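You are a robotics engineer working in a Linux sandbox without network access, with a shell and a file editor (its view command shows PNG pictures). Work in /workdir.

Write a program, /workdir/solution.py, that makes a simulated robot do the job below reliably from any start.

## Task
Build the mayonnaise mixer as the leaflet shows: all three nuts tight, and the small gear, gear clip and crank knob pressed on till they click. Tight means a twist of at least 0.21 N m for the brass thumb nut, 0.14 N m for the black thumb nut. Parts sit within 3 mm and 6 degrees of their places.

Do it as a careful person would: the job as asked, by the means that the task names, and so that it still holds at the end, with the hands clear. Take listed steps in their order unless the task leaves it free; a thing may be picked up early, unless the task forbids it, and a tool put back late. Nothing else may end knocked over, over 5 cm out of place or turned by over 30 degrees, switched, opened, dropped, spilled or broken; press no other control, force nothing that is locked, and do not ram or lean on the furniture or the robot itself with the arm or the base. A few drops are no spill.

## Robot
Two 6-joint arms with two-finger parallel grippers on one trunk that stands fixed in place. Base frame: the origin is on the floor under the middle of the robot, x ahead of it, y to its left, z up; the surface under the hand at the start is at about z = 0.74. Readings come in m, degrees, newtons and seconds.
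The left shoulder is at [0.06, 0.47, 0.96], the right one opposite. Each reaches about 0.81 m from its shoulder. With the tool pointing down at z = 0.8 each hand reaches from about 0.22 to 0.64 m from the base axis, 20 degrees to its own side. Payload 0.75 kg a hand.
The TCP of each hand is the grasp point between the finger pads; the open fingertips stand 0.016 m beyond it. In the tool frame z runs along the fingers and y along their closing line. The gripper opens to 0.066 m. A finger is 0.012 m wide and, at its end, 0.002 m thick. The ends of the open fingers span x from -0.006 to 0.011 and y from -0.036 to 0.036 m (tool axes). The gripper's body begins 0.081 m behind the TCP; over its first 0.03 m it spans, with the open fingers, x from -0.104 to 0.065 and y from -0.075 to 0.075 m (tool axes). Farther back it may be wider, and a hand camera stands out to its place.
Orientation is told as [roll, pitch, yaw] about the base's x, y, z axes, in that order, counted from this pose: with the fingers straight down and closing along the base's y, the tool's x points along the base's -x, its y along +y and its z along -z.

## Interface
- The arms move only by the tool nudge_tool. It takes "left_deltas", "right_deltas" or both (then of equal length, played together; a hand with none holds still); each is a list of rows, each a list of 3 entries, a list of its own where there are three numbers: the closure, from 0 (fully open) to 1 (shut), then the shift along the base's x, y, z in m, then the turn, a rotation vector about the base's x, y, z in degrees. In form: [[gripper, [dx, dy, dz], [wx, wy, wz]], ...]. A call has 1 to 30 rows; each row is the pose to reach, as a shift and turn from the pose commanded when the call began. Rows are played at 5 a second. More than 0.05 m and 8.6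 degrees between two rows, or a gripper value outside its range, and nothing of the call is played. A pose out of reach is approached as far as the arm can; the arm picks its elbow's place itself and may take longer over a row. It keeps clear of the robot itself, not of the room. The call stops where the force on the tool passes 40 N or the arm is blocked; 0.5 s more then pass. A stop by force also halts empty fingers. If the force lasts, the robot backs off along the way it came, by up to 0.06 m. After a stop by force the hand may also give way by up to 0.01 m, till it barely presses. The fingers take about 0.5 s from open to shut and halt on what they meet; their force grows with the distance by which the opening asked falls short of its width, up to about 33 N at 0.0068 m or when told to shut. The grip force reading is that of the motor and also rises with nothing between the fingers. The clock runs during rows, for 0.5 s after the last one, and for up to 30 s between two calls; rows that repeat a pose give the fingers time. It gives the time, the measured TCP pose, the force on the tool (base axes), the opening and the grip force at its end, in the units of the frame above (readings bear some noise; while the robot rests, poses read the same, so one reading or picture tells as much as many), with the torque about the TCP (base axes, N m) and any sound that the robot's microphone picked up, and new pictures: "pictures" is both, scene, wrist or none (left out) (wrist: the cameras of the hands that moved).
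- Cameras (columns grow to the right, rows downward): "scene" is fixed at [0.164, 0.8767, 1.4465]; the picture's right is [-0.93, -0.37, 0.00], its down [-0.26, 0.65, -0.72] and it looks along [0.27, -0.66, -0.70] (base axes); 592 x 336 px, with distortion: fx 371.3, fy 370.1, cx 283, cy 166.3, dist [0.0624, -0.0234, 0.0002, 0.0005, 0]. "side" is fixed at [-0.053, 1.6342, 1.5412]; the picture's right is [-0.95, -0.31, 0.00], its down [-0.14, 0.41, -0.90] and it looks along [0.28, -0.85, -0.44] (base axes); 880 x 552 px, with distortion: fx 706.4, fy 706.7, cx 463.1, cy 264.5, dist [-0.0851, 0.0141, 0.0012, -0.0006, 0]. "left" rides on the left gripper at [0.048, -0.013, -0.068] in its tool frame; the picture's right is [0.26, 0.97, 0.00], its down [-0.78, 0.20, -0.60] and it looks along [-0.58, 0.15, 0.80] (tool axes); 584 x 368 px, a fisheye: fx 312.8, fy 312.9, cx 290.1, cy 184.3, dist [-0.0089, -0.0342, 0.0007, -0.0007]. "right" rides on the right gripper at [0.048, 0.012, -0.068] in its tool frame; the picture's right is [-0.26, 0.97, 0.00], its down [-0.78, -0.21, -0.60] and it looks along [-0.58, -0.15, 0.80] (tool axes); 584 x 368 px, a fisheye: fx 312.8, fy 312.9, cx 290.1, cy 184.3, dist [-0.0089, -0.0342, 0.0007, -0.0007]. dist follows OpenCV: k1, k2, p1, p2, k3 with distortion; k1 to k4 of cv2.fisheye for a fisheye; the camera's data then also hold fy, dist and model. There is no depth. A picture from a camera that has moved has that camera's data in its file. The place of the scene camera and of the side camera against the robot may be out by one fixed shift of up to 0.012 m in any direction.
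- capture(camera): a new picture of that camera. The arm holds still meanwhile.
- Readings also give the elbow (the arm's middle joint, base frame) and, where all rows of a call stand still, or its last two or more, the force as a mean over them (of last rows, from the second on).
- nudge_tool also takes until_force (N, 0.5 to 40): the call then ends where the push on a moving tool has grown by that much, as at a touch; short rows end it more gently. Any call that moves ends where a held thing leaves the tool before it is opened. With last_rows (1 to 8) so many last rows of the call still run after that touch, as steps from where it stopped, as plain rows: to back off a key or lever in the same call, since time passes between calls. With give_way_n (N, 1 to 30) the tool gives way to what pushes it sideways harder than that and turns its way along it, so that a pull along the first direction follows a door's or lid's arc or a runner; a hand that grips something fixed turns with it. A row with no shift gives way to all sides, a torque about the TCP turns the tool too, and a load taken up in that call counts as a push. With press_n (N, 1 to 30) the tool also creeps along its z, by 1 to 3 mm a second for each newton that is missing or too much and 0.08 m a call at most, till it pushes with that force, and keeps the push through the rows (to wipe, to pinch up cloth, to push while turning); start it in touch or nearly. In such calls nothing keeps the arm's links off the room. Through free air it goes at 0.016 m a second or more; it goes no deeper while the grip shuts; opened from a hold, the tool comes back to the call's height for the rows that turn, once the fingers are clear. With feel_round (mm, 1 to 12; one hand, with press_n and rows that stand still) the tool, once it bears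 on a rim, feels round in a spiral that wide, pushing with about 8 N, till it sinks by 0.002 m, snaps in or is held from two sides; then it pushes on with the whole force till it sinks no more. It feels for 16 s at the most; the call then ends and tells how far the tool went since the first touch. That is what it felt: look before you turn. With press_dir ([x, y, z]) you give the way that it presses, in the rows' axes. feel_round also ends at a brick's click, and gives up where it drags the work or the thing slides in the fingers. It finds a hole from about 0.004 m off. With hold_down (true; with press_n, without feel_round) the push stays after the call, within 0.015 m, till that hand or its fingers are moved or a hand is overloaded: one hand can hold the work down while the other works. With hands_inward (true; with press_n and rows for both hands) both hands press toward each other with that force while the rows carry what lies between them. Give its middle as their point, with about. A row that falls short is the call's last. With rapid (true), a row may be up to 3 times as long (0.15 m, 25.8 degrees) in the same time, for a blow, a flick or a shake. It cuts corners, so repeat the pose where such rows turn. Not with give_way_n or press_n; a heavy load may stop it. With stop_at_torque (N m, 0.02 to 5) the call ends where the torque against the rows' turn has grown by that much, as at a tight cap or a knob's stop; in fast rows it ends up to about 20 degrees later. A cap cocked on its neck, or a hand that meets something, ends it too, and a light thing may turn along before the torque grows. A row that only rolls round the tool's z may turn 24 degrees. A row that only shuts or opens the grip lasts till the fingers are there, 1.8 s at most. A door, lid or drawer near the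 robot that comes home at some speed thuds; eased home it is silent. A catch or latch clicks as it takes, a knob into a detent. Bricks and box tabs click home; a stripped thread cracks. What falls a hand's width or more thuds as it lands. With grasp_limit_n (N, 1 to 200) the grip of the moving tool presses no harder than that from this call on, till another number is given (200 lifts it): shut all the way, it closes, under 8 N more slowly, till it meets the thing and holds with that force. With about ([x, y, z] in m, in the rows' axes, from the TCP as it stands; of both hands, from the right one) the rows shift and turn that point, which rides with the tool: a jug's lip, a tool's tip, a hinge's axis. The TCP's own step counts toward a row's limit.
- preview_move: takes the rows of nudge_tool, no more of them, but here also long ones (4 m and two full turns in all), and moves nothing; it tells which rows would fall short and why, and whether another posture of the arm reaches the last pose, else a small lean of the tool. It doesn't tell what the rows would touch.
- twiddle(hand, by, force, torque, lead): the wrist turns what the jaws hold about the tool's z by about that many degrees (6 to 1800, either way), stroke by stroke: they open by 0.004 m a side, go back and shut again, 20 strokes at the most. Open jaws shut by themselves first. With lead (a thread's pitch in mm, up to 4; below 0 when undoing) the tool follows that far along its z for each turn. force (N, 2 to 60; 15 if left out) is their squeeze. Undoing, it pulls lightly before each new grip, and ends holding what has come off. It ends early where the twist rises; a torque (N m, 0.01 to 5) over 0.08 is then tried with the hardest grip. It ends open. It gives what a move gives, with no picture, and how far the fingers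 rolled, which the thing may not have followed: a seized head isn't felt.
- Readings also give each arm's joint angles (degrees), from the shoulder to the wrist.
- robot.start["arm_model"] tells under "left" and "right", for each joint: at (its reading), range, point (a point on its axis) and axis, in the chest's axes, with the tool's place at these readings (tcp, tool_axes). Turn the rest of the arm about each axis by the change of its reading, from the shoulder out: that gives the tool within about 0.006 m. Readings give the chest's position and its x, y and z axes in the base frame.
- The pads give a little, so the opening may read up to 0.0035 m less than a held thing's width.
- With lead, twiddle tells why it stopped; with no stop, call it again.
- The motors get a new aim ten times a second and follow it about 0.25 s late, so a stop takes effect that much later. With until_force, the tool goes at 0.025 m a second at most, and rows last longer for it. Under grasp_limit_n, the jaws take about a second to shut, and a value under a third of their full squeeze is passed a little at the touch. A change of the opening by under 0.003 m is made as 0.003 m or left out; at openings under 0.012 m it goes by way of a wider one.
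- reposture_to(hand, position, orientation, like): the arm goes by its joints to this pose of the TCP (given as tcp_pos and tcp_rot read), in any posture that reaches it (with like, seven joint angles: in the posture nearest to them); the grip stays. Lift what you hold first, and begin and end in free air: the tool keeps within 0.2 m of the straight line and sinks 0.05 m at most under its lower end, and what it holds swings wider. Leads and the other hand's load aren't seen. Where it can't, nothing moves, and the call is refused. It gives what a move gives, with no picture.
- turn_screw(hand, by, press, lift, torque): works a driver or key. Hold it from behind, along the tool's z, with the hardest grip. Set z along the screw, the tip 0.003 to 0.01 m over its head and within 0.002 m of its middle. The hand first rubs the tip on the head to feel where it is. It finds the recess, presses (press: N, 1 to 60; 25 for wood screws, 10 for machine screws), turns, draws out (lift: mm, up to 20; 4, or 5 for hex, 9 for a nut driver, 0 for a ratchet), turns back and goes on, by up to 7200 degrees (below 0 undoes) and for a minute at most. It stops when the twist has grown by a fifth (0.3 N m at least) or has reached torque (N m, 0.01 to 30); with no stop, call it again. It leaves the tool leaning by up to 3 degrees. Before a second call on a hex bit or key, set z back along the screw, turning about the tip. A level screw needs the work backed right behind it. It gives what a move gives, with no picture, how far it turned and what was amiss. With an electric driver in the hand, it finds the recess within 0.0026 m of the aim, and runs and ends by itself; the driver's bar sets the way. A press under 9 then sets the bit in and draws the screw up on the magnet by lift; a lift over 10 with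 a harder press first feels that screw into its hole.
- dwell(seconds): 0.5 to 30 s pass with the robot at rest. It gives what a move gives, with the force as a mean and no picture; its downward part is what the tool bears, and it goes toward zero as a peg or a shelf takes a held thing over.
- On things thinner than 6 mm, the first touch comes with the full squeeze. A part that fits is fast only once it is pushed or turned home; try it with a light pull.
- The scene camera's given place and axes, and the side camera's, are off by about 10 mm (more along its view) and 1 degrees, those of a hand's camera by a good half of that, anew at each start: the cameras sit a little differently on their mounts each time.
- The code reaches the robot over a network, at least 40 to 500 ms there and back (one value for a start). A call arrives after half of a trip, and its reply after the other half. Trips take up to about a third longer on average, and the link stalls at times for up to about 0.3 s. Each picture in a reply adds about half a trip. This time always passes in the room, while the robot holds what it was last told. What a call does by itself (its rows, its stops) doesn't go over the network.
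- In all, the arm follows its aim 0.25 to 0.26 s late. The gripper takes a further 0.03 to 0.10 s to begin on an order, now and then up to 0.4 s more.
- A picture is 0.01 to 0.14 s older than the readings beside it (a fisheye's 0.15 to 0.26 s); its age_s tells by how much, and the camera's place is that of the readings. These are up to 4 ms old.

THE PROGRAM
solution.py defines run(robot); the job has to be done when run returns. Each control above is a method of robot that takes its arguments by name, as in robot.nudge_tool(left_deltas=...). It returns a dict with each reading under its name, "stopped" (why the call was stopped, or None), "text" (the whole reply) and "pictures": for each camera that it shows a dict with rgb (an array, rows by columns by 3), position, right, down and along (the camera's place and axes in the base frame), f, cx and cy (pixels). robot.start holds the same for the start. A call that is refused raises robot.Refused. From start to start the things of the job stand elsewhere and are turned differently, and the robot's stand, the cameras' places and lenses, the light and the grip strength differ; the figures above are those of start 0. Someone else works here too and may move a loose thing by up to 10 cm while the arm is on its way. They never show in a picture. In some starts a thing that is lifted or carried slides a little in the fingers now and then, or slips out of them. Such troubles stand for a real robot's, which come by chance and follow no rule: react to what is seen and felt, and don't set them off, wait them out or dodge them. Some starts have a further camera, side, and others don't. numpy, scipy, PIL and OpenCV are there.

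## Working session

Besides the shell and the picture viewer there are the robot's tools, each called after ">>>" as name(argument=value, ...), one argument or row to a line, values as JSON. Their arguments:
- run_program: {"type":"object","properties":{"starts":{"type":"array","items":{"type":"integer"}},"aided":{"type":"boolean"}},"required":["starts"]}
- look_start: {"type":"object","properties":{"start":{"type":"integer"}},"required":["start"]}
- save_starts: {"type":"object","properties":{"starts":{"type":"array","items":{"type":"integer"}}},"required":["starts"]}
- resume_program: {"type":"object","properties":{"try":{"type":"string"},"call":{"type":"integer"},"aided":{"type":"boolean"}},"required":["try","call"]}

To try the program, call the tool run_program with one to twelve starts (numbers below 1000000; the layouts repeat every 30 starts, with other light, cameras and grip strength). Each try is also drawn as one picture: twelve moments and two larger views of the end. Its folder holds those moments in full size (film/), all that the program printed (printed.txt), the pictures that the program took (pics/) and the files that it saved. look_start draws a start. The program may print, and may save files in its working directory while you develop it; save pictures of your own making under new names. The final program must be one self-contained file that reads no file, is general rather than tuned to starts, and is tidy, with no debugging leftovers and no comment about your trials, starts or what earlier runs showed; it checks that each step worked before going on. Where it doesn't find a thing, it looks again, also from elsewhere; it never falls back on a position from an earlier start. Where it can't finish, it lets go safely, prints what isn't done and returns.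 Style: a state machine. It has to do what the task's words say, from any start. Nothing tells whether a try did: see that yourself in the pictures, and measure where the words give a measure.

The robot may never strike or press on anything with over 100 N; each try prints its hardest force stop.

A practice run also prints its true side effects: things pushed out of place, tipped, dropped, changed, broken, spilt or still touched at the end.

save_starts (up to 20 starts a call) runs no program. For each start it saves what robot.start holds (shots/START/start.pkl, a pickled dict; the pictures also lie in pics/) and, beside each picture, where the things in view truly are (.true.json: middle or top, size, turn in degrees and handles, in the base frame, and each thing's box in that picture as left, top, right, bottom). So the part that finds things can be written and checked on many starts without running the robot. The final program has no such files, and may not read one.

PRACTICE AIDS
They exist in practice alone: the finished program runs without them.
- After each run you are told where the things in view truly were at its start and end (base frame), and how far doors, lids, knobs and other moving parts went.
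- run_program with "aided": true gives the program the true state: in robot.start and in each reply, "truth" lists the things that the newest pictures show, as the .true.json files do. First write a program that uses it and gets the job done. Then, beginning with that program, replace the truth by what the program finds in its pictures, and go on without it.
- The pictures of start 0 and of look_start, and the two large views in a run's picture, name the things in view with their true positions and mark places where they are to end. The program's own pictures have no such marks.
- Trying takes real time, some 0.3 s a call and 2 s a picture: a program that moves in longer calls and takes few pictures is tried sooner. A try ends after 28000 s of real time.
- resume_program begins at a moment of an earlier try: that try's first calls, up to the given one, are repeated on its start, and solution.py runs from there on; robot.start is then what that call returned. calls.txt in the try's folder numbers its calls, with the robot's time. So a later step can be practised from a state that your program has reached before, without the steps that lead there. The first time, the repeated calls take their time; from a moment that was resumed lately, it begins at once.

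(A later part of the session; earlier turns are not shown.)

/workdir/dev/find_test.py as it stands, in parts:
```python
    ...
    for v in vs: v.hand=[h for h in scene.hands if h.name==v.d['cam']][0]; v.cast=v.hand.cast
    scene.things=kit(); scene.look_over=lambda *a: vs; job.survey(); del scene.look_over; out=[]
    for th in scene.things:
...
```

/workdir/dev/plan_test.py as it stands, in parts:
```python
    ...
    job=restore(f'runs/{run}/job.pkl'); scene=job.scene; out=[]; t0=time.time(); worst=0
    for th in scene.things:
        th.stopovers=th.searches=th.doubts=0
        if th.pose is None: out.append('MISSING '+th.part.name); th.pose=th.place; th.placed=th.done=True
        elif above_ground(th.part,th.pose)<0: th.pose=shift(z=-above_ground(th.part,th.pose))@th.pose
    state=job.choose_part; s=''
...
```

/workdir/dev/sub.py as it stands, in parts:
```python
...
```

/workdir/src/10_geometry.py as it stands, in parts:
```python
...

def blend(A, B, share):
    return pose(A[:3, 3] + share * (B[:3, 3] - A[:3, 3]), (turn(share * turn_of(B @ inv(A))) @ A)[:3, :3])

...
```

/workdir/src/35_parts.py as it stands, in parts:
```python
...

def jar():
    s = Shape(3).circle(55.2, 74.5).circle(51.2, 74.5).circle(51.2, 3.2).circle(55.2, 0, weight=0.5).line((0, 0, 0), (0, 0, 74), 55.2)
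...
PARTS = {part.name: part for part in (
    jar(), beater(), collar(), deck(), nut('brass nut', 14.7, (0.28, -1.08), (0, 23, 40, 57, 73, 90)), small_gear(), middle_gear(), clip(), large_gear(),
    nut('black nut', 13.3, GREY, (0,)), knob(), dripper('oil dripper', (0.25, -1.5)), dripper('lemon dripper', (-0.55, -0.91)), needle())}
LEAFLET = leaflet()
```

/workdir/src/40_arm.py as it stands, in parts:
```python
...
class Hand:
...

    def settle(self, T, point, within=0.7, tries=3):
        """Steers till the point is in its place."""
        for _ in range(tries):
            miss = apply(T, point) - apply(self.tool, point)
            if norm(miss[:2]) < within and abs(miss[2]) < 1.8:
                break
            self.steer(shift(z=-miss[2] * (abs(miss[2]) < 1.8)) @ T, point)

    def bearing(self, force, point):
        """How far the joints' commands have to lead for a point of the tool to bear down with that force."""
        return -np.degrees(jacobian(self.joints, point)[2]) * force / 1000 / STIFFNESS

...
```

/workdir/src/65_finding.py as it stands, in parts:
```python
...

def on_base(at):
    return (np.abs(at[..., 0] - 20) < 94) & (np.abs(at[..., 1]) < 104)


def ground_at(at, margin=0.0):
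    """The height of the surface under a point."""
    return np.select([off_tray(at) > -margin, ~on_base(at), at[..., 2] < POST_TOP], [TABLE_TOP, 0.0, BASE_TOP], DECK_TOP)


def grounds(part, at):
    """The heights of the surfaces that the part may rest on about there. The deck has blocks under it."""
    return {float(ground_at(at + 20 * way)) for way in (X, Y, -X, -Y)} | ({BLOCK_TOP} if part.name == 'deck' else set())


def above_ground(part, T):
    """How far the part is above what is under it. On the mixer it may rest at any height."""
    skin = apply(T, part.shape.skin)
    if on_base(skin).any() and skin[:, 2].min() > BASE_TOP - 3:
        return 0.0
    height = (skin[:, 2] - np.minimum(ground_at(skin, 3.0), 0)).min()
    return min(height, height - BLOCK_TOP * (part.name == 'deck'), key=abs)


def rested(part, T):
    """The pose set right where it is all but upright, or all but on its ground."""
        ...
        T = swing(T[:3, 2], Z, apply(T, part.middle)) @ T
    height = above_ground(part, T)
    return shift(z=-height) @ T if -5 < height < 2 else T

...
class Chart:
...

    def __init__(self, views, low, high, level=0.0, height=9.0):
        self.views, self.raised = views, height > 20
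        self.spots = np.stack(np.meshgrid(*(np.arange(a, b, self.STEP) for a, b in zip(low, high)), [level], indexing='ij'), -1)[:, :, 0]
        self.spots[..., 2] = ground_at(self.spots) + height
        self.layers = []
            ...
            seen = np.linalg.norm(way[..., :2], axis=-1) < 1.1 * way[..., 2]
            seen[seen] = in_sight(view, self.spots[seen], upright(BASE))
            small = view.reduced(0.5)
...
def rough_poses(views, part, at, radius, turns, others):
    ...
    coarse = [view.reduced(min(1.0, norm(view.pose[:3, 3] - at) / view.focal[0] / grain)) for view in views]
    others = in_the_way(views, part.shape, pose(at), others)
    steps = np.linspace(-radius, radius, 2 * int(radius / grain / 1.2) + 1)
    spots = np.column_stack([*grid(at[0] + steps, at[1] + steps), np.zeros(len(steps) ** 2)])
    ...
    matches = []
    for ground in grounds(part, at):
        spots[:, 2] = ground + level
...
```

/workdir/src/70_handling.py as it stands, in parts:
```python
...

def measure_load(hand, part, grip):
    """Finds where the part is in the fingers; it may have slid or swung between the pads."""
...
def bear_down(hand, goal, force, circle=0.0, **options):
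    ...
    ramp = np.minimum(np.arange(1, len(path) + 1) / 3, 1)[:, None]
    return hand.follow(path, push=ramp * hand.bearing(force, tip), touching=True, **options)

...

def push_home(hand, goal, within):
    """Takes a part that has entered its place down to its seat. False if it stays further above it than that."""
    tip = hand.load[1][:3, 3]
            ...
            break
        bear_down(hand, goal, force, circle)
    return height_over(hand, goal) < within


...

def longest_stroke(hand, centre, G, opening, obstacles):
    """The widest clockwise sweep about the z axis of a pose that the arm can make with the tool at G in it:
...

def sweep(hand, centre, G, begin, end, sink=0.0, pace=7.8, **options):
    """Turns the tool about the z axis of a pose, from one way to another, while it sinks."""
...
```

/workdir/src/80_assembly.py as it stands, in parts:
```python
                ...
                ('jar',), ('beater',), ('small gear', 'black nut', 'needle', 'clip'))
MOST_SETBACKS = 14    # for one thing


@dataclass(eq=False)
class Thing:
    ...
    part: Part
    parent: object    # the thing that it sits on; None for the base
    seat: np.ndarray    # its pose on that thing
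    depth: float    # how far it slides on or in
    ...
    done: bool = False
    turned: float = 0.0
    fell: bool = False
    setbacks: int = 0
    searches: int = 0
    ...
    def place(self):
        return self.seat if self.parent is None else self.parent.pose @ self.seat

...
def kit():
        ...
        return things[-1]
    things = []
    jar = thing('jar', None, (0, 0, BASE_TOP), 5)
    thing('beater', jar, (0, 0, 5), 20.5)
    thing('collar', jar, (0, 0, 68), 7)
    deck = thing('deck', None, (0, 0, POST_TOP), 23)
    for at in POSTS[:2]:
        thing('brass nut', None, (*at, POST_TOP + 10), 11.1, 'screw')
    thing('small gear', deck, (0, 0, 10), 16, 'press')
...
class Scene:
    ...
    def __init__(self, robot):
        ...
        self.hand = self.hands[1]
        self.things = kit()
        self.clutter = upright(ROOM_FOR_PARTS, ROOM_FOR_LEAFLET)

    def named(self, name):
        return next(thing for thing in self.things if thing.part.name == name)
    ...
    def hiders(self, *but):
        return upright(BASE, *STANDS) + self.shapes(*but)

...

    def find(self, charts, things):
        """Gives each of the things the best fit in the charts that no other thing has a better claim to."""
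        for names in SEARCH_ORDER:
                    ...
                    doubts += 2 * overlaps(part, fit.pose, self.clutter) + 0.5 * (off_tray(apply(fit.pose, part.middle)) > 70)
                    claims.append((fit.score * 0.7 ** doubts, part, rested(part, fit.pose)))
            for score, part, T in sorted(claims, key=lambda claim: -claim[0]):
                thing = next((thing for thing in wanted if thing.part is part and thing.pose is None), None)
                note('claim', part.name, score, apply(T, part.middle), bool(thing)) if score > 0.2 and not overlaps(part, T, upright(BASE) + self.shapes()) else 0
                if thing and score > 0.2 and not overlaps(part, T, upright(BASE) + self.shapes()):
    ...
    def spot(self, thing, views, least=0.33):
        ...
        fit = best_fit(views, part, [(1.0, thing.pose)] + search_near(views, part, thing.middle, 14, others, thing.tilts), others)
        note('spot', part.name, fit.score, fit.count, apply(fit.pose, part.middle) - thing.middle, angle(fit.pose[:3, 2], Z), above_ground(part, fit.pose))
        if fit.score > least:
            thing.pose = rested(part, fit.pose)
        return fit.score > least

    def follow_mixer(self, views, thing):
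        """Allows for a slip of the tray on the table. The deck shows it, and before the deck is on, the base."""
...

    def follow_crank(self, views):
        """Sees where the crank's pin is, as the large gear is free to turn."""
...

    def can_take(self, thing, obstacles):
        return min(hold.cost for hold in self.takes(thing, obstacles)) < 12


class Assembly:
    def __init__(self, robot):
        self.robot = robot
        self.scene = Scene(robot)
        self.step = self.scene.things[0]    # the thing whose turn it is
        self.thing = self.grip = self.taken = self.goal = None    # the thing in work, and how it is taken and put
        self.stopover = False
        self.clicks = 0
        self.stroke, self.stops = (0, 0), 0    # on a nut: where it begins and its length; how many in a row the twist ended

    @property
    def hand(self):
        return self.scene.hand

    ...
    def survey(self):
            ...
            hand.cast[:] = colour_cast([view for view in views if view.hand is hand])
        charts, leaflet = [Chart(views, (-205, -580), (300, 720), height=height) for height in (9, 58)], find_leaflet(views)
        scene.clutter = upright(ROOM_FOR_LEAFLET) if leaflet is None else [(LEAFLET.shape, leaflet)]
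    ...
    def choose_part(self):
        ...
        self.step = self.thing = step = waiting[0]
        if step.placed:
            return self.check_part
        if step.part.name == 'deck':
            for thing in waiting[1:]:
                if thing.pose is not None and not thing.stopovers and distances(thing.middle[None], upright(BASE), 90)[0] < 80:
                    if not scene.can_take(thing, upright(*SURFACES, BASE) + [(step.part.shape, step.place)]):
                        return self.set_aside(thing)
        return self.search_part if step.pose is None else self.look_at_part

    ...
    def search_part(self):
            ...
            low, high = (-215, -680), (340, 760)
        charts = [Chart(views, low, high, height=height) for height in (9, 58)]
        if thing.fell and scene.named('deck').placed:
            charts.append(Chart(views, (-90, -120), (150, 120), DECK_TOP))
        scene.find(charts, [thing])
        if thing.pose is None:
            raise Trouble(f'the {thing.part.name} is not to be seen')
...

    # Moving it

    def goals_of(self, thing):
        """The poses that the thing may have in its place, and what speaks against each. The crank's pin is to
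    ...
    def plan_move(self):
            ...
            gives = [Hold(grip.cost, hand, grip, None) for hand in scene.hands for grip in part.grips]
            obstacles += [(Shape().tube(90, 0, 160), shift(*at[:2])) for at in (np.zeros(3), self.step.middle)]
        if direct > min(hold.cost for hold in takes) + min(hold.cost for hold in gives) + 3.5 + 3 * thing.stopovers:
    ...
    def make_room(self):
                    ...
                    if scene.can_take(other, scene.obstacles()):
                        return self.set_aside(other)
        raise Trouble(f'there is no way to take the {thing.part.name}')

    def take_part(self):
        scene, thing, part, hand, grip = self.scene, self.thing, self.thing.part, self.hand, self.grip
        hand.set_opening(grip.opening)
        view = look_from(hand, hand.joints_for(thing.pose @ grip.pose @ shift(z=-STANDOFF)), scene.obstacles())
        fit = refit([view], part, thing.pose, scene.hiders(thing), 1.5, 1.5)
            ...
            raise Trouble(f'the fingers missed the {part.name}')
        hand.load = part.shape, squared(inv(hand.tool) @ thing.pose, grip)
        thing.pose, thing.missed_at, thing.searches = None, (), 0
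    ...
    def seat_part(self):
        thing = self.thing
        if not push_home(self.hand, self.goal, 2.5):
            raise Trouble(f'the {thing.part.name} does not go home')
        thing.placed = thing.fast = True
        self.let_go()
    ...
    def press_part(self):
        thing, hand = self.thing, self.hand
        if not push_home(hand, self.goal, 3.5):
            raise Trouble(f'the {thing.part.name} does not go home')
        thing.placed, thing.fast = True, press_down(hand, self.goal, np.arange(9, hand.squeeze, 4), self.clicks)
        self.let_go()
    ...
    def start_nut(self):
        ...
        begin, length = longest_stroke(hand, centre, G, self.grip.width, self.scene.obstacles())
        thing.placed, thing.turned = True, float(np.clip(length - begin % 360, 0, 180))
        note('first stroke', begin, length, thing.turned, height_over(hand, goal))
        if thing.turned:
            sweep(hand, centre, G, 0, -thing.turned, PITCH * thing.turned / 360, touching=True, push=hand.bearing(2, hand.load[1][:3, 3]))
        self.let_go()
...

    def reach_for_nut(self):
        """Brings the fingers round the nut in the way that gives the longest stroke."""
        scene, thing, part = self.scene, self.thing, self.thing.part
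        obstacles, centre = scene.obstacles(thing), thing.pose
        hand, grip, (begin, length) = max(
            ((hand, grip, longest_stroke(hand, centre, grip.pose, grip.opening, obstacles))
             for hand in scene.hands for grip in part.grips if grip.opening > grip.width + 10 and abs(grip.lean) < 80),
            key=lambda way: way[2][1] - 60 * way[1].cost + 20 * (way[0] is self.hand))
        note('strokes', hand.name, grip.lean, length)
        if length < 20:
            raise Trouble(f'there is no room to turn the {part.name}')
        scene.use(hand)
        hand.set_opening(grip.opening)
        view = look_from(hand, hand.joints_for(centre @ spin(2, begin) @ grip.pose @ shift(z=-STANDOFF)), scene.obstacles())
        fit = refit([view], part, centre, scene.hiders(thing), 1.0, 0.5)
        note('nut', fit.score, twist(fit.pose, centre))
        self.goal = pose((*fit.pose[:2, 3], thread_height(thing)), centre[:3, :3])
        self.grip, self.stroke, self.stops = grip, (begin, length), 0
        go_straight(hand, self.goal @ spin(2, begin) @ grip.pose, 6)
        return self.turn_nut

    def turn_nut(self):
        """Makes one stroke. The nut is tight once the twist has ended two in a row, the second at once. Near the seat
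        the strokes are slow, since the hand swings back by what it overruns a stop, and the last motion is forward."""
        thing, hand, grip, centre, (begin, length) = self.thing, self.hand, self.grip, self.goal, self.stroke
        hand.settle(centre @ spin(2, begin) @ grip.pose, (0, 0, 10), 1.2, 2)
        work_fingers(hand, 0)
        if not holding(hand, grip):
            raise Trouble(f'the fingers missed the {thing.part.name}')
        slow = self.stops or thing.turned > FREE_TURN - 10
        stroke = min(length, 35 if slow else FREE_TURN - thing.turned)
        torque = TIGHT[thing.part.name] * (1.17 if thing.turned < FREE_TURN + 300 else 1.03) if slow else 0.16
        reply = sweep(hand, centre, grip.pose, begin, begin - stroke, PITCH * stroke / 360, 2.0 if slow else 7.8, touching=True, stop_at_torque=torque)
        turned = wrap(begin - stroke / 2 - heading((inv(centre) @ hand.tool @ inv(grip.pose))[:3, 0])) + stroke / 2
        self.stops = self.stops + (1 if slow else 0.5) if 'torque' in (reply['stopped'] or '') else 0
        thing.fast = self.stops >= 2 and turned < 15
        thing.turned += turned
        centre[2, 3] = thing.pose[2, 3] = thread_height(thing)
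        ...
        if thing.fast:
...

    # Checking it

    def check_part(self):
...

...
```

```bash
cd /workdir && cat > dev/e1.py <<'E'
exec(open('/workdir/dev/sub.py').read())
# parts
sub('35',"def jar():","""def base():
    by_post = [grip for at in POSTS[:2] for z in (40, 60, 80)
               for grip in grips((*at, z), 17.4, range(0, 360, 20), 92, z / 30, (9,), (20,)) if abs(grip.lean) > 40]
    return Part('base', BASE, by_post, period=360)


def jar():""")
sub('35',"    jar(), beater(),","    base(), jar(), beater(),")
sub('35',"""nut('brass nut', 14.7, (0.28, -1.08), (0, 23, 40, 57, 73, 90)), small_gear(), middle_gear(), clip(), large_gear(),
    nut('black nut', 13.3, GREY, (0,)), knob(), dripper('oil dripper', (0.25, -1.5)), dripper('lemon dripper', (-0.55, -0.91)), needle())}""",
"""nut('brass nut', 14.7, (0.28, -1.08), (0, 23, 40, 57, 73, 90)),
    small_gear(), middle_gear(), clip(), large_gear(), nut('black nut', 13.3, GREY, (0,)), knob(),
    dripper('oil dripper', (0.25, -1.5)), dripper('lemon dripper', (-0.55, -0.91)), needle())}""")
# finding
sub('65','''def on_base(at):
    return (np.abs(at[..., 0] - 20) < 94) & (np.abs(at[..., 1]) < 104)


def ground_at(at, margin=0.0):
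    """The height of the surface under a point."""
    return np.select([off_tray(at) > -margin, ~on_base(at), at[..., 2] < POST_TOP], [TABLE_TOP, 0.0, BASE_TOP], DECK_TOP)


def grounds(part, at):
    """The heights of the surfaces that the part may rest on about there. The deck has blocks under it."""
    return {float(ground_at(at + 20 * way)) for way in (X, Y, -X, -Y)} | ({BLOCK_TOP} if part.name == 'deck' else set())


def above_ground(part, T):
    """How far the part is above what is under it. On the mixer it may rest at any height."""
    skin = apply(T, part.shape.skin)
    if on_base(skin).any() and skin[:, 2].min() > BASE_TOP - 3:
        return 0.0
    height = (skin[:, 2] - np.minimum(ground_at(skin, 3.0), 0)).min()
    return min(height, height - BLOCK_TOP * (part.name == 'deck'), key=abs)


def rested(part, T):''','''def base_among(others):
    return [pair for pair in others if pair[0] is BASE]


def on_base(at, others):
    """Which points are over the base, which is one of the (shape, pose) pairs."""
    return distances(at.reshape(-1, 3) * (1, 1, 0) + Z, base_among(others), 1.0).reshape(at.shape[:-1]) < 0


def ground_at(at, others=(), margin=0.0):
    """The height of the surface under a point."""
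    return np.select([off_tray(at) > -margin, ~on_base(at, others), at[..., 2] < POST_TOP], [TABLE_TOP, 0.0, BASE_TOP], DECK_TOP)


def grounds(part, at, others):
    """The heights of the surfaces that the part may rest on about there. The deck has blocks under it."""
    return set(ground_at(at + 20 * np.array([X, Y, -X, -Y]), others)) | ({BLOCK_TOP} if part.name == 'deck' else set())


def above_ground(part, T, others):
    """How far the part is above what is under it. On the mixer it may rest at any height."""
    skin = apply(T, part.shape.skin)
    if on_base(skin, others).any() and skin[:, 2].min() > BASE_TOP - 3:
        return 0.0
    height = (skin[:, 2] - ground_at(skin, margin=3.0)).min()
    return min(height, height - BLOCK_TOP * (part.name == 'deck'), key=abs)


def rested(part, T, others):''')
sub('65',"    height = above_ground(part, T)\n","    height = above_ground(part, T, others)\n")
sub('65',"def __init__(self, views, low, high, level=0.0, height=9.0):","def __init__(self, views, low, high, others, level=0.0, height=9.0):")
sub('65',"ground_at(self.spots) + height","ground_at(self.spots, others) + height")
sub('65',"in_sight(view, self.spots[seen], upright(BASE))","in_sight(view, self.spots[seen], base_among(others))")
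sub('65',"""    others = in_the_way(views, part.shape, pose(at), others)
    steps""","""    levels, others = grounds(part, at, others), in_the_way(views, part.shape, pose(at), others)
    steps""")
sub('65',"for ground in grounds(part, at):","for ground in levels:")
sub('65',"above_ground(part, fit.pose))","above_ground(part, fit.pose, others))")
# assembly
sub('80',"    parent: object    # the thing that it sits on; None for the base\n","    parent: object    # the thing that it sits on\n")
sub('80',"return self.seat if self.parent is None else self.parent.pose @ self.seat","return self.parent.pose @ self.seat")
sub('80',"""    things = []
    jar = thing('jar', None,""","""    base = Thing(PARTS['base'], None, None, 0, 0, 'rest', np.eye(4), placed=True, fast=True, done=True)
    things = [base]
    jar = thing('jar', base,""")
sub('80',"thing('deck', None,","thing('deck', base,")
sub('80',"thing('brass nut', None,","thing('brass nut', base,")
sub('80',"return upright(BASE, *STANDS) + self.shapes(*but)","return upright(*STANDS) + self.shapes(*but)")
sub('80',"""        self.things = kit()
""","""        self.things = kit()
        self.base, self.deck = self.named('base'), self.named('deck')
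""")
sub('80',"def find(self, charts, things):\n        \"\"\"Gives each of the things the best fit in the charts that no other thing has a better claim to.\"\"\"",
"def find(self, charts, things, taken=()):\n        \"\"\"Gives each of the things the best fit in the charts that no other thing has a better claim to, and that\n        is clear of the shapes that are taken.\"\"\"")
sub('80',"rested(part, fit.pose)))","rested(part, fit.pose, self.shapes())))")
sub('80',"not overlaps(part, T, upright(BASE) + self.shapes())","not overlaps(part, T, [*taken, *self.shapes()])",2)
sub('80',"above_ground(part, fit.pose))","above_ground(part, fit.pose, others))")
sub('80',"thing.pose = rested(part, fit.pose)","thing.pose = rested(part, fit.pose, others)")
s=open('/workdir/src/80_assembly.py').read()
a=s.index("    def follow_mixer("); b=s.index("    def follow_crank(")
s=s[:a]+'''    def move_mixer(self, step):
        for thing in self.things:
            if thing.placed:
                thing.pose = step @ thing.pose

    def follow_mixer(self, views):
        """Allows for a slip of the base on the tray; the deck shows it best once it is on. False if it isn't seen."""
        root = self.deck if self.deck.done else self.base
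        shape, others = root.part.shape, self.hiders(root)

        def best(starts, reach):
            fits = [fit_shape(views, shape, T, [4, 4, 1.5, 0.2, 0.2, 1.5], reach, others) for T in starts]
            return max(fits, key=lambda fit: fit.score)
        fit = max(best([root.pose], 8), best([root.pose], 18), key=lambda fit: fit.score)
        if fit.score < 0.65:
            x, y, way = grid((-10, 0, 10), (-10, 0, 10), np.arange(-15, 16, 5))
            fit = best([fit.pose, best(root.pose @ shift(x, y) @ spin(2, way), 14).pose], 8)
        note('mixer', fit.score, fit.count, twist(fit.pose, root.pose), 'base', self.base.pose[:2, 3], heading(self.base.pose[:3, 0]))
        if fit.score < 0.5 or fit.count < 300:
            return False
        step = levelled(fit.pose) @ inv(levelled(root.pose))
        if np.linalg.norm(apply(step, BASE.skin) - BASE.skin, axis=1).max() > 1.8:
            self.move_mixer(step)
        for view in views:
            view.pose = root.pose @ inv(fit.pose) @ view.pose
        return True

'''+s[b:]
s=s.replace('''    def can_take(self, thing, obstacles):
        return min(hold.cost for hold in self.takes(thing, obstacles)) < 12
''','''    def can_take(self, thing, obstacles):
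        return min(hold.cost for hold in self.takes(thing, obstacles)) < 12

    def best_pull(self):
        """The hand and the shift of the base that bring the crank's axle into easy reach, as far as there is room
        for it. None if there is little to gain."""
        loose = np.vstack([apply(T, shape.skin) for shape, T in self.hiders(*(thing for thing in self.things if thing.placed))])
        ways, lengths = spin(2, np.arange(90, 271, 5))[:, None, :3, 0], np.arange(4, 2 * MOST_PULL, 2)[:, None]
        steps = ways * lengths
        room = np.array([[distances(loose - step, base_among(self.shapes()), 10).min() > 9 for step in row] for row in steps])
        steps = steps[np.cumprod(room, 1).astype(bool) & (np.linalg.norm(steps + self.base.middle - self.base.part.middle, axis=2) < MOST_PULL)]
        axle = apply(self.base.pose, (*POSTS[2], 0)) + np.vstack([np.zeros(3), steps])
        far = np.array([np.linalg.norm(axle[:, :2] - hand.errors[:2], axis=1) for hand in self.hands])
        cost = np.maximum(far, EASY_REACH) + 0.2 * np.linalg.norm(axle - axle[0], axis=1)
        k, choice = np.unravel_index(cost.argmin(), cost.shape)
        return (self.hands[k], axle[choice] - axle[0]) if cost[:, 0].min() - cost.min() > 14 else None
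''')
s=s.replace("MOST_SETBACKS = 14    # for one thing\n","""MOST_SETBACKS = 14    # for one thing
EASY_REACH = 648.0    # from a shoulder, as seen from above
MOST_PULL = 38.0    # how far the base may be drawn from where it stood
""")
open('/workdir/src/80_assembly.py','w').write(s)
sub('10','def blend(','''def levelled(T):
    """The pose as seen from above."""
    return shift(*T[:2, 3]) @ spin(2, heading(T[:3, 0]))


def blend(''')
sub('80',"Chart(views, (-205, -580), (300, 720), height=height)","Chart(views, (-205, -580), (300, 720), scene.shapes(), height=height)")
sub('80',"""        if step.part.name == 'deck':
            for thing in waiting[1:]:
                if thing.pose is not None and not thing.stopovers and distances(thing.middle[None], upright(BASE), 90)[0] < 80:
                    if not scene.can_take(thing, upright(*SURFACES, BASE) + [(step.part.shape, step.place)]):
                        return self.set_aside(thing)
""","""        if step is scene.deck:
            mixer = [(BASE, scene.base.pose), (step.part.shape, step.place)]
            for thing in waiting[1:]:
                if thing.pose is not None and not thing.stopovers and distances(thing.middle[None], mixer[:1], 90)[0] < 80:
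                    if not scene.can_take(thing, upright(*SURFACES) + mixer):
                        return self.set_aside(thing)
""")
sub('80',"""        if step.placed:
            return self.check_part
""","""        if self.wants_pull():
            return self.pull_base
        if step.placed:
            return self.check_part
""")
sub('80',"""        charts = [Chart(views, low, high, height=height) for height in (9, 58)]
        if thing.fell and scene.named('deck').placed:
            charts.append(Chart(views, (-90, -120), (150, 120), DECK_TOP))
        scene.find(charts, [thing])
""","""        charts = [Chart(views, low, high, scene.shapes(), height=height) for height in (9, 58)]
        if thing.fell and scene.deck.placed:
            charts.append(Chart(views, (-130, -160), (150, 160), scene.shapes(), DECK_TOP))
        rings = [(cup.part.shape, cup.place) for cup in scene.things if 'dripper' in cup.part.name and scene.deck.placed]
        scene.find(charts, [thing], rings)
""")
sub('80',"""    # Moving it

""","""    # Bringing the crank's end within reach

    def wants_pull(self):
        return self.step.part.name in ('large gear', 'black nut') and self.pulls < 3 and self.scene.best_pull() is not None

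    def pull_base(self):
        \"\"\"Draws the base a little nearer by one of its posts.\"\"\"
        scene, base = self.scene, self.scene.base
        hand, step = scene.best_pull()
        self.pulls += 1
        tools = np.array([grip.pose for grip in base.part.grips])
        costs = [access(hand, pose(moved) @ base.pose @ tools, base.part.grips[0].opening, 0, scene.obstacles() + [(BASE, pose(moved) @ base.pose)][:0])
                 for moved in (0 * step,)][0]
        return self.choose_part

    # Moving it

""")
E
python3 dev/e1.py && grep -n "BASE\b" src/*.py | cut -c1-170
```

```text
src/30_shapes.py:71:BASE, STANDS = base_shape(), stand_shapes()
src/30_shapes.py:72:FIXTURE = tray_shape().add(BASE)
src/35_parts.py:47:    return Part('base', BASE, by_post, period=360)
src/65_finding.py:13:    return [pair for pair in others if pair[0] is BASE]
src/80_assembly.py:187:        if np.linalg.norm(apply(step, BASE.skin) - BASE.skin, axis=1).max() > 1.8:
src/80_assembly.py:287:            mixer = [(BASE, scene.base.pose), (step.part.shape, step.place)]
src/80_assembly.py:343:        costs = [access(hand, pose(moved) @ base.pose @ tools, base.part.grips[0].opening, 0, scene.obstacles() + [(BASE, pose(moved) @ base.pose)]
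src/80_assembly.py:446:        shape, T = (thing.parent.part.shape, thing.parent.pose) if thing.parent else (BASE, np.eye(4))
```

```bash
cd /workdir && cat > dev/e2.py <<'E'
exec(open('/workdir/dev/sub.py').read())
s=open('/workdir/src/80_assembly.py').read()
a=s.index("    def pull_base("); b=s.index("    # Moving it\n")
s=s[:a]+'''    def pull_base(self):
        """Draws the base a little nearer by one of its posts."""
        scene, base, grips = self.scene, self.scene.base, self.scene.base.part.grips
        hand, step = scene.best_pull()
        self.pulls += 1
        mixer = [thing for thing in scene.things if thing.placed]
        costs = [grip.cost for grip in grips] + sum(grip_costs(hand, grips, T[None], 0, obstacles, 0.5)[:, 0] for T, obstacles in (
            (base.pose, scene.obstacles()), (pose(step) @ base.pose, scene.obstacles(*mixer))))
        grip = grips[costs.argmin()]
        note('pull', hand.name, step, costs.min(), grip.touch, grip.lean, heading(grip.pose[:3, 2]))
        if np.isfinite(costs.min()):
            self.thing, self.grip = base, grip
            scene.use(hand)
            seen = grasp(hand, base.part, grip, base.pose, scene.obstacles(), scene.hiders(base))
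            scene.move_mixer(pose(drag(hand, apply(inv(hand.tool) @ seen, grip.touch), step)))
            work_fingers(hand, grip.opening)
            back_off(hand)
            scene.mixer_lost = True
        return self.choose_part

    def find_base(self):
        scene = self.scene
        views = scene.look_at(apply(scene.base.pose, (20, 0, POST_TOP)), 220, 2, (0.9, 0.8, 0.97)[self.step.setbacks % 3], scene.deck)
        if not scene.follow_mixer(views):
            raise Trouble('the mixer is not where it was')
        note('BASE', LOG.truth.get('mixer base'), LOG.truth.get('gear deck'))
        scene.mixer_lost = False
        return self.choose_part

'''+s[b:]
a=s.index("        hand.set_opening(grip.opening)\n        view = look_from(hand, hand.joints_for(thing.pose @ grip.pose"); b=s.index("        hand.load = part.shape, squared(")
s=s[:a]+"        thing.pose = grasp(hand, part, grip, thing.pose, scene.obstacles(), scene.hiders(thing))\n"+s[b:]
open('/workdir/src/80_assembly.py','w').write(s)
sub('80',"""        if self.wants_pull():
            return self.pull_base
        if step.placed:""","""        if scene.mixer_lost:
            return self.find_base
        if self.wants_pull():
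            return self.pull_base
        if step.placed:""")
sub('80',"        self.clutter = upright(ROOM_FOR_PARTS, ROOM_FOR_LEAFLET)\n","        self.clutter = upright(ROOM_FOR_PARTS, ROOM_FOR_LEAFLET)\n        self.mixer_lost = False\n")
sub('80',"""        self.clicks = 0
        self.stroke, self.stops = (0, 0), 0    # on a nut: where it begins and its length; how many in a row the twist ended
""","""        self.clicks = self.pulls = 0
        self.stroke = 0, 0    # on a nut: where it begins, and its length
""")
sub('80',"    turned: float = 0.0\n","    turned: float = 0.0\n    stops: float = 0.0    # how often the twist has ended a stroke\n")
sub('80',"shape, T = (thing.parent.part.shape, thing.parent.pose) if thing.parent else (BASE, np.eye(4))\n        fit = fit_shape([hand.view()], shape, T, [1, 1, 1, 0.3, 0.3, 0.3], 6, [pair for pair in scene.hiders() if pair[0] is not shape],\n                        pivot=apply(inv(T), goal[:3, 3]))",
"shape, T = thing.parent.part.shape, thing.parent.pose\n        fit = fit_shape([hand.view()], shape, T, [1, 1, 1, 0.3, 0.3, 0.3], 6, scene.hiders(thing.parent), pivot=apply(inv(T), goal[:3, 3]))")
sub('80',"for at in (np.zeros(3), self.step.middle)]","for at in (scene.base.middle, self.step.middle)]")
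sub('70','def measure_load(','''def grasp(hand, part, grip, T, obstacles, hiders):
    """Takes a last look at a part that is about at that pose, and shuts the fingers on it. Gives its pose as seen."""
    hand.set_opening(grip.opening)
    view = look_from(hand, hand.joints_for(T @ grip.pose @ shift(z=-STANDOFF)), obstacles)
    fit = refit([view], part, T, hiders, 1.5, 1.5)
    note('last look', fit.score, fit.count, twist(fit.pose @ pose(grip.touch), T @ pose(grip.touch)))
    if fit.score < 0.3:
        raise Trouble(f'the {part.name} is not before the fingers')
    tool = fit.pose @ grip.pose @ shift(z=2.0 * (grip.width < THIN))
    go_straight(hand, tool @ shift(z=-20))
    hand.settle(tool @ shift(z=-20), (0, 0, 10), 1.2, 2)
    go_straight(hand, tool, 6)
    hand.settle(tool, (0, 0, 10), 1.5, 2)
    work_fingers(hand, 0)
    note('gripped', hand.opening, grip.width, twist(np.eye(4), inv(hand.tool) @ tool), hand.squeeze)
    if not holding(hand, grip):
        raise Trouble(f'the fingers missed the {part.name}')
    return fit.pose


def drag(hand, point, step):
    """Slides what the fingers hold at that point over its ground, bit by bit and with no more force than it takes.
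    Gives the shift that it has made."""
    begin, gone, force = hand.tool, np.zeros(3), 6.0
    for _ in range(30):
        if (step - gone) @ unit(step) < 2 or force > 26 or hand.reply['stopped']:
            break
        way, before = unit(step - gone), gone
        hand.follow(hand.joints_for(pose(gone + way * [[2], [4]]) @ begin), push=hand.pushing(force * way, point), touching=True)
        gone = (apply(hand.tool, point) - apply(begin, point)) * (1, 1, 0)
        note('drag', force, gone, twist(hand.tool, begin)[2:], hand.opening, hand.reply[hand.name + '_contact_force'], [t['centre'] + [t['yaw'], t['tilt']] for t in LOG.truth.get('mixer base', LOG.truth.get('gear deck', []))])
        force += np.interp((gone - before) @ way, (1, 3, 5, 9), (2, 0, 0, -2))
    ease(hand)
    return (apply(hand.tool, point) - apply(begin, point)) * (1, 1, 0)


def measure_load(''')
sub('40','''    def bearing(self, force, point):
        """How far the joints' commands have to lead for a point of the tool to bear down with that force."""
        return -np.degrees(jacobian(self.joints, point)[2]) * force / 1000 / STIFFNESS''','''    def pushing(self, force, point):
        """How far the joints' commands have to lead for a point of the tool to push with that force."""
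        return np.degrees(force @ jacobian(self.joints, point)[:3]) / 1000 / STIFFNESS''')
sub('70',"hand.bearing(force, tip)","hand.pushing(-force * Z, tip)")
sub('80',"hand.bearing(2, hand.load[1][:3, 3])","hand.pushing(-2 * Z, hand.load[1][:3, 3])")
# check
sub('80',"        scene.follow_mixer(views, thing)\n","        if thing is not scene.deck:\n            scene.follow_mixer(views)\n")
sub('80',"""        off *= (part.name != 'deck', part.name != 'deck', not thing.fast)
        thing.pose = pose(thing.place[:3, 3] + off) @ spin(2, heading(fit.pose[:3, 0]) * (part.name != 'deck'))
""","""        off[2] *= not thing.fast
        thing.pose = thing.place if thing is scene.deck else pose(thing.place[:3, 3] + off) @ spin(2, heading(fit.pose[:3, 0]))
""")
E
python3 dev/e2.py && grep -n "stroke\|stops" src/80_assembly.py | cut -c1-150; python3 - <<'E'
import json,glob
print({t['name'] for f in glob.glob('/workdir/shots/1/pics/*.true.json') for t in json.load(open(f))['things']})
E
```

```text
28:    stops: float = 0.0    # how often the twist has ended a stroke
233:        self.stroke = 0, 0    # on a nut: where it begins, and its length
526:        begin, length = longest_stroke(hand, centre, G, self.grip.width, self.scene.obstacles())
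528:        note('first stroke', begin, length, thing.turned, height_over(hand, goal))
536:        """Brings the fingers round the nut in the way that gives the longest stroke."""
540:            ((hand, grip, longest_stroke(hand, centre, grip.pose, grip.opening, obstacles))
543:        note('strokes', hand.name, grip.lean, length)
552:        self.grip, self.stroke, self.stops = grip, (begin, length), 0
557:        """Makes one stroke. The nut is tight once the twist has ended two in a row, the second at once. Near the seat
558:        the strokes are slow, since the hand swings back by what it overruns a stop, and the last motion is forward."""
559:        thing, hand, grip, centre, (begin, length) = self.thing, self.hand, self.grip, self.goal, self.stroke
564:        slow = self.stops or thing.turned > FREE_TURN - 10
565:        stroke = min(length, 35 if slow else FREE_TURN - thing.turned)
567:        reply = sweep(hand, centre, grip.pose, begin, begin - stroke, PITCH * stroke / 360, 2.0 if slow else 7.8, touching=True, stop_at_torque=to
568:        turned = wrap(begin - stroke / 2 - heading((inv(centre) @ hand.tool @ inv(grip.pose))[:3, 0])) + stroke / 2
569:        self.stops = self.stops + (1 if slow else 0.5) if 'torque' in (reply['stopped'] or '') else 0
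570:        thing.fast = self.stops >= 2 and turned < 15
573:        note('stroke', turned, thing.turned, twist(hand.tool, centre @ spin(2, begin - turned) @ grip.pose)[:3], reply[hand.name + '_torque'][2], 
{'large gear', 'drip needle', 'lemon dripper', 'oil dripper', 'middle gear', 'gear clip', 'black thumb nut', 'small gear', 'beater', 'mixer jar', 'splash collar', 'brass thumb nut', 'gear deck', 'crank knob'}
```

```bash
cd /workdir && cat > dev/e3.py <<'E'
exec(open('/workdir/dev/sub.py').read())
s=open('/workdir/src/70_handling.py').read()
a=s.index("def longest_stroke("); b=s.index("def sweep(")
s=s[:a]+'''def best_stroke(hand, centre, G, opening, obstacles):
    """The best clockwise sweep about the z axis of a pose that the arm can make with the tool at G in it: its worth,
    where it begins, and how many degrees it has. A long one is good, and so is a bent elbow."""
    ways = -np.arange(0, 360, 5)
    tools = centre @ spin(2, ways) @ G
    q = hand.joints_for(tools)
    ok = (hand.margin(q) > 2) & (q[:, 4] > 22) & (np.abs(np.roll(q, -1, 0) - q).max(1) < 16)
    ok[ok] = clearance(tools[ok], gripper_points(opening), obstacles, 14.0) > 1.5
    strokes = []
    for bend in (36, 44, 52, 60):
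        fine = np.tile(ok & (q[:, 2] > bend), 2)
        lengths = [5 * max(np.argmin(fine[k:]) - 1, 0) for k in range(len(ways))]
        strokes.append((np.log(max(max(lengths) - 12, 0.1)) + bend / 22, ways[np.argmax(lengths)], max(lengths)))
    return max(strokes)


'''+s[b:]
open('/workdir/src/70_handling.py','w').write(s)
s=open('/workdir/src/80_assembly.py').read()
s=s.replace("begin, length = longest_stroke(hand, centre, G,","_, begin, length = best_stroke(hand, centre, G,")
a=s.index("    def reach_for_nut("); b=s.index("    # Checking it")
s=s[:a]+'''    def reach_for_nut(self):
        """Brings the fingers round the nut in the way that gives the best strokes."""
        scene, thing, part = self.scene, self.thing, self.thing.part
        if self.wants_pull():
            return self.pull_base
        obstacles, centre = scene.obstacles(thing), thing.pose
        hand, grip, (_, begin, length) = max(
            ((hand, grip, best_stroke(hand, centre, grip.pose, grip.opening, obstacles))
             for hand in scene.hands for grip in part.grips if grip.opening > grip.width + 10 and abs(grip.lean) < 80),
            key=lambda way: way[2][0] - 0.6 * way[1].cost + 0.2 * (way[0] is self.hand))
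        note('strokes', hand.name, grip.lean, length, hand.joints_for(centre @ spin(2, np.array([begin, begin - length / 2, begin - length])) @ grip.pose)[:, 2])
        if length < 20:
            raise Trouble(f'there is no room to turn the {part.name}')
        scene.use(hand)
        hand.set_opening(grip.opening)
        view = look_from(hand, hand.joints_for(centre @ spin(2, begin) @ grip.pose @ shift(z=-STANDOFF)), scene.obstacles())
        fit = refit([view], part, centre, scene.hiders(thing), 1.0, 0.5)
        note('nut', fit.score, twist(fit.pose, centre))
        self.goal = pose((*fit.pose[:2, 3], thread_height(thing)), centre[:3, :3])
        self.grip, self.stroke = grip, (begin, length)
        go_straight(hand, self.goal @ spin(2, begin) @ grip.pose, 6)
        return self.turn_nut

    def turn_nut(self):
        """Makes one stroke. The nut is tight once the twist has ended several, or the fingers have long slid on it at
        their hardest grip. Near the seat the strokes are slow, since the hand swings back by what it overruns a stop,
        and the last motion is forward. If the nut draws the fingers aside, it is looked at anew."""
        thing, hand, grip, centre, (begin, length) = self.thing, self.hand, self.grip, self.goal, self.stroke
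        tool = centre @ spin(2, begin) @ grip.pose
        hand.settle(tool, (0, 0, 10), 2.0, 2, 3.0)
        work_fingers(hand, 0)
        if not holding(hand, grip):
            raise Trouble(f'the fingers missed the {thing.part.name}')
        centre[:2, 3] += 0.7 * tool[:2, 1] * (apply(hand.tool, (0, 0, 10)) - apply(tool, (0, 0, 10))) @ tool[:3, 1]
        slow = thing.stops or thing.turned > FREE_TURN - 10
        stroke = min(length, 35 if slow else FREE_TURN - thing.turned)
        torque = TIGHT[thing.part.name] * (1.17 if thing.turned < FREE_TURN + 300 else 1.03) if slow else 0.16
        reply = sweep(hand, centre, grip.pose, begin, begin - stroke, PITCH * stroke / 360, 2.0 if slow else 7.8, touching=True, stop_at_torque=torque)
        turned = wrap(begin - stroke / 2 - heading((inv(centre) @ hand.tool @ inv(grip.pose))[:3, 0])) + stroke / 2
        thing.turned += turned
        if 'torque' in (reply['stopped'] or ''):
            thing.stops += 1 if slow else 0.5
        elif thing.turned < FREE_TURN:
            thing.stops = 0
        thing.fast = thing.stops + (turned < 15) + max(thing.turned - FREE_TURN, 0) / 330 >= 3
        centre[2, 3] = thing.pose[2, 3] = thread_height(thing)
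        note('stroke', turned, thing.turned, thing.stops, twist(hand.tool, centre @ spin(2, begin - turned) @ grip.pose)[:3], centre[:2, 3] - thing.pose[:2, 3], reply[hand.name + '_torque'][2], hand.squeeze, str(reply['stopped'])[:16], reply.get('heard', ''), yaw_of(thing))
        if thing.fast:
            sweep(hand, centre, grip.pose, begin - turned, begin - turned - 6, pace=2.0, touching=True)
            note('last bit', hand.reply[hand.name + '_torque'][2], hand.reply.get('heard', ''), yaw_of(thing))
        work_fingers(hand, grip.opening)
        if thing.fast or norm(centre[:2, 3] - thing.pose[:2, 3]) > 5:
            back_off(hand)
            return self.check_part
        sweep(hand, centre, grip.pose, begin - turned, begin, pace=16, rapid=True)
        return self.turn_nut

'''+s[b:]
open('/workdir/src/80_assembly.py','w').write(s)
sub('80',"0.7 * tool[:2, 1] * (apply(hand.tool, (0, 0, 10)) - apply(tool, (0, 0, 10))) @ tool[:3, 1]","0.7 * tool[:2, 1] * apply(inv(tool) @ hand.tool, (0, 0, 10))[1]")
sub('40','''    def settle(self, T, point, within=0.7, tries=3):
        """Steers till the point is in its place."""
        for _ in range(tries):
            miss = apply(T, point) - apply(self.tool, point)
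            if norm(miss[:2]) < within and abs(miss[2]) < 1.8:
                break
            self.steer(shift(z=-miss[2] * (abs(miss[2]) < 1.8)) @ T, point)''','''    def settle(self, T, point, within=0.7, tries=3, height=1.8):
        """Steers till the point is that near its place, sideways and in height."""
        for _ in range(tries):
            miss = apply(T, point) - apply(self.tool, point)
            if norm(miss[:2]) < within and abs(miss[2]) < height:
                break
            self.steer(shift(z=-miss[2] * (abs(miss[2]) < height)) @ T, point)''')
# seating
sub('70','''def push_home(hand, goal, within):
    """Takes a part that has entered its place down to its seat. False if it stays further above it than that."""''','''def push_home(hand, goal, within):
    """Takes a part that has entered its place down till it is that near its seat, if it can."""''')
sub('70',"""        bear_down(hand, goal, force, circle)
    return height_over(hand, goal) < within
""","""        bear_down(hand, goal, force, circle)
""")
sub('80',"""        if not push_home(self.hand, self.goal, 2.5):
""","""        push_home(self.hand, self.goal, 2.5)
        if height_over(self.hand, self.goal) > min(thing.depth / 2, 5.5):
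""")
sub('80',"""        if not push_home(hand, self.goal, 3.5):
""","""        push_home(hand, self.goal, 3.5)
        if height_over(hand, self.goal) > min(thing.depth / 2 + 0.5, 5.5):
""")
sub('80',"""        if thing.fast and thing.joint == 'press':
            off[:] = 0
        elif fit.score < 0.3 or norm(off[:2]) > 4.5 or tilt > 6 or off[2] > 3 + THREAD * (thing.joint == 'screw'):
            self.doubt('is not in its place', fit.pose if fit.score > 0.3 else None)
        thing.done = thing.fast = thing.fast and off[2] < 3
""","""        loose = 1.5 if part.name == 'needle' else 1.0
        if thing.fast and thing.joint == 'press':
            off[:] = 0
        elif fit.score < 0.3 or norm(off[:2]) > 4.5 * loose or tilt > 6 * loose or off[2] > 3 + THREAD * (thing.joint == 'screw'):
            self.doubt('is not in its place', fit.pose if fit.score > 0.3 else None)
        elif thing.fast and off[2] > 3:
            thing.fast, thing.stops, thing.turned = False, 0, FREE_TURN - 360 * (off[2] - 2) / PITCH
            raise Trouble(f'the {part.name} is not down')
        thing.done = thing.fast
""")
sub('80',"thing.placed, thing.turned = True, float(np.clip(length - begin % 360, 0, 180))","thing.placed, thing.stops, thing.turned = True, 0, float(np.clip(length - begin % 360, 0, 180))")
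sub('80',"""                        return self.set_aside(other)
        raise Trouble(f'there is no way to take the {thing.part.name}')""","""                        return self.set_aside(other)
        thing.doubts += 1
        if thing.doubts % 2 == 0:
            thing.missed_at, thing.pose = thing.missed_at + (thing.middle,), None
        raise Trouble(f'there is no way to take the {thing.part.name}')""")
E
python3 dev/e3.py && export OMP_NUM_THREADS=1 OPENBLAS_NUM_THREADS=1 && sed -n 1,3p dev/find_test.py >/dev/null && python3 - <<'E'
exec(open('/workdir/dev/sub.py').read())
sub('/workdir/dev/find_test.py',"scene.things=kit(); scene.look_over","scene.things=kit(); scene.base,scene.deck=scene.named('base'),scene.named('deck'); scene.mixer_lost=False; job.pulls=0; scene.look_over")
sub('/workdir/dev/find_test.py',"for th in scene.things:\n","for th in scene.things[1:]:\n")
sub('/workdir/dev/plan_test.py',"for th in scene.things:\n","for th in scene.things[1:]:\n")
sub('/workdir/dev/plan_test.py',"above_ground(th.part,th.pose)","above_ground(th.part,th.pose,scene.shapes())",2)
E
(python3 dev/find_test.py 024_start54 024_start67 024_start51 > /tmp/f1 2>&1 &  python3 dev/find_test.py 024_start61 024_start85 024_start62 > /tmp/f2 2>&1; wait); cat /tmp/f1 /tmp/f2; ls runs/*/job.pkl
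```

```text
54 80s weak: knob 0.43 | false: small gear 0.44[ 180 -302] needle 0.35[  56 -399] clip 0.32[120 182] | knob off 12 tilt 0/0 oil dripper off 9 tilt 90/90
67 77s weak: | false: | brass nut off 8 tilt 22/24 MISSING black nut
51 80s weak: needle 0.27 | false: | knob off 11 tilt 0/1 needle off 110 tilt 10/96
61 83s weak: | false: needle 0.36[ 59 190] needle 0.33[-125  -52] |
85 84s weak: small gear 0.41 | false: needle 0.44[ 127 -380] clip 0.34[ 237 -301] needle 0.31[-123  -52] |
62 76s weak: | false: small gear 0.33[57 90] |
runs/019_start36/job.pkl
runs/019_start37/job.pkl
runs/020_start38/job.pkl
runs/020_start39/job.pkl
runs/020_start40/job.pkl
runs/020_start41/job.pkl
runs/020_start42/job.pkl
runs/020_start43/job.pkl
runs/020_start44/job.pkl
runs/020_start45/job.pkl
runs/020_start46/job.pkl
runs/020_start47/job.pkl
runs/020_start48/job.pkl
runs/021_start49/job.pkl
runs/021_start52/job.pkl
runs/021_start53/job.pkl
runs/021_start55/job.pkl
runs/021_start56/job.pkl
runs/021_start57/job.pkl
runs/024_start51/job.pkl
runs/024_start54/job.pkl
runs/024_start61/job.pkl
runs/024_start62/job.pkl
runs/024_start67/job.pkl
runs/024_start85/job.pkl
```

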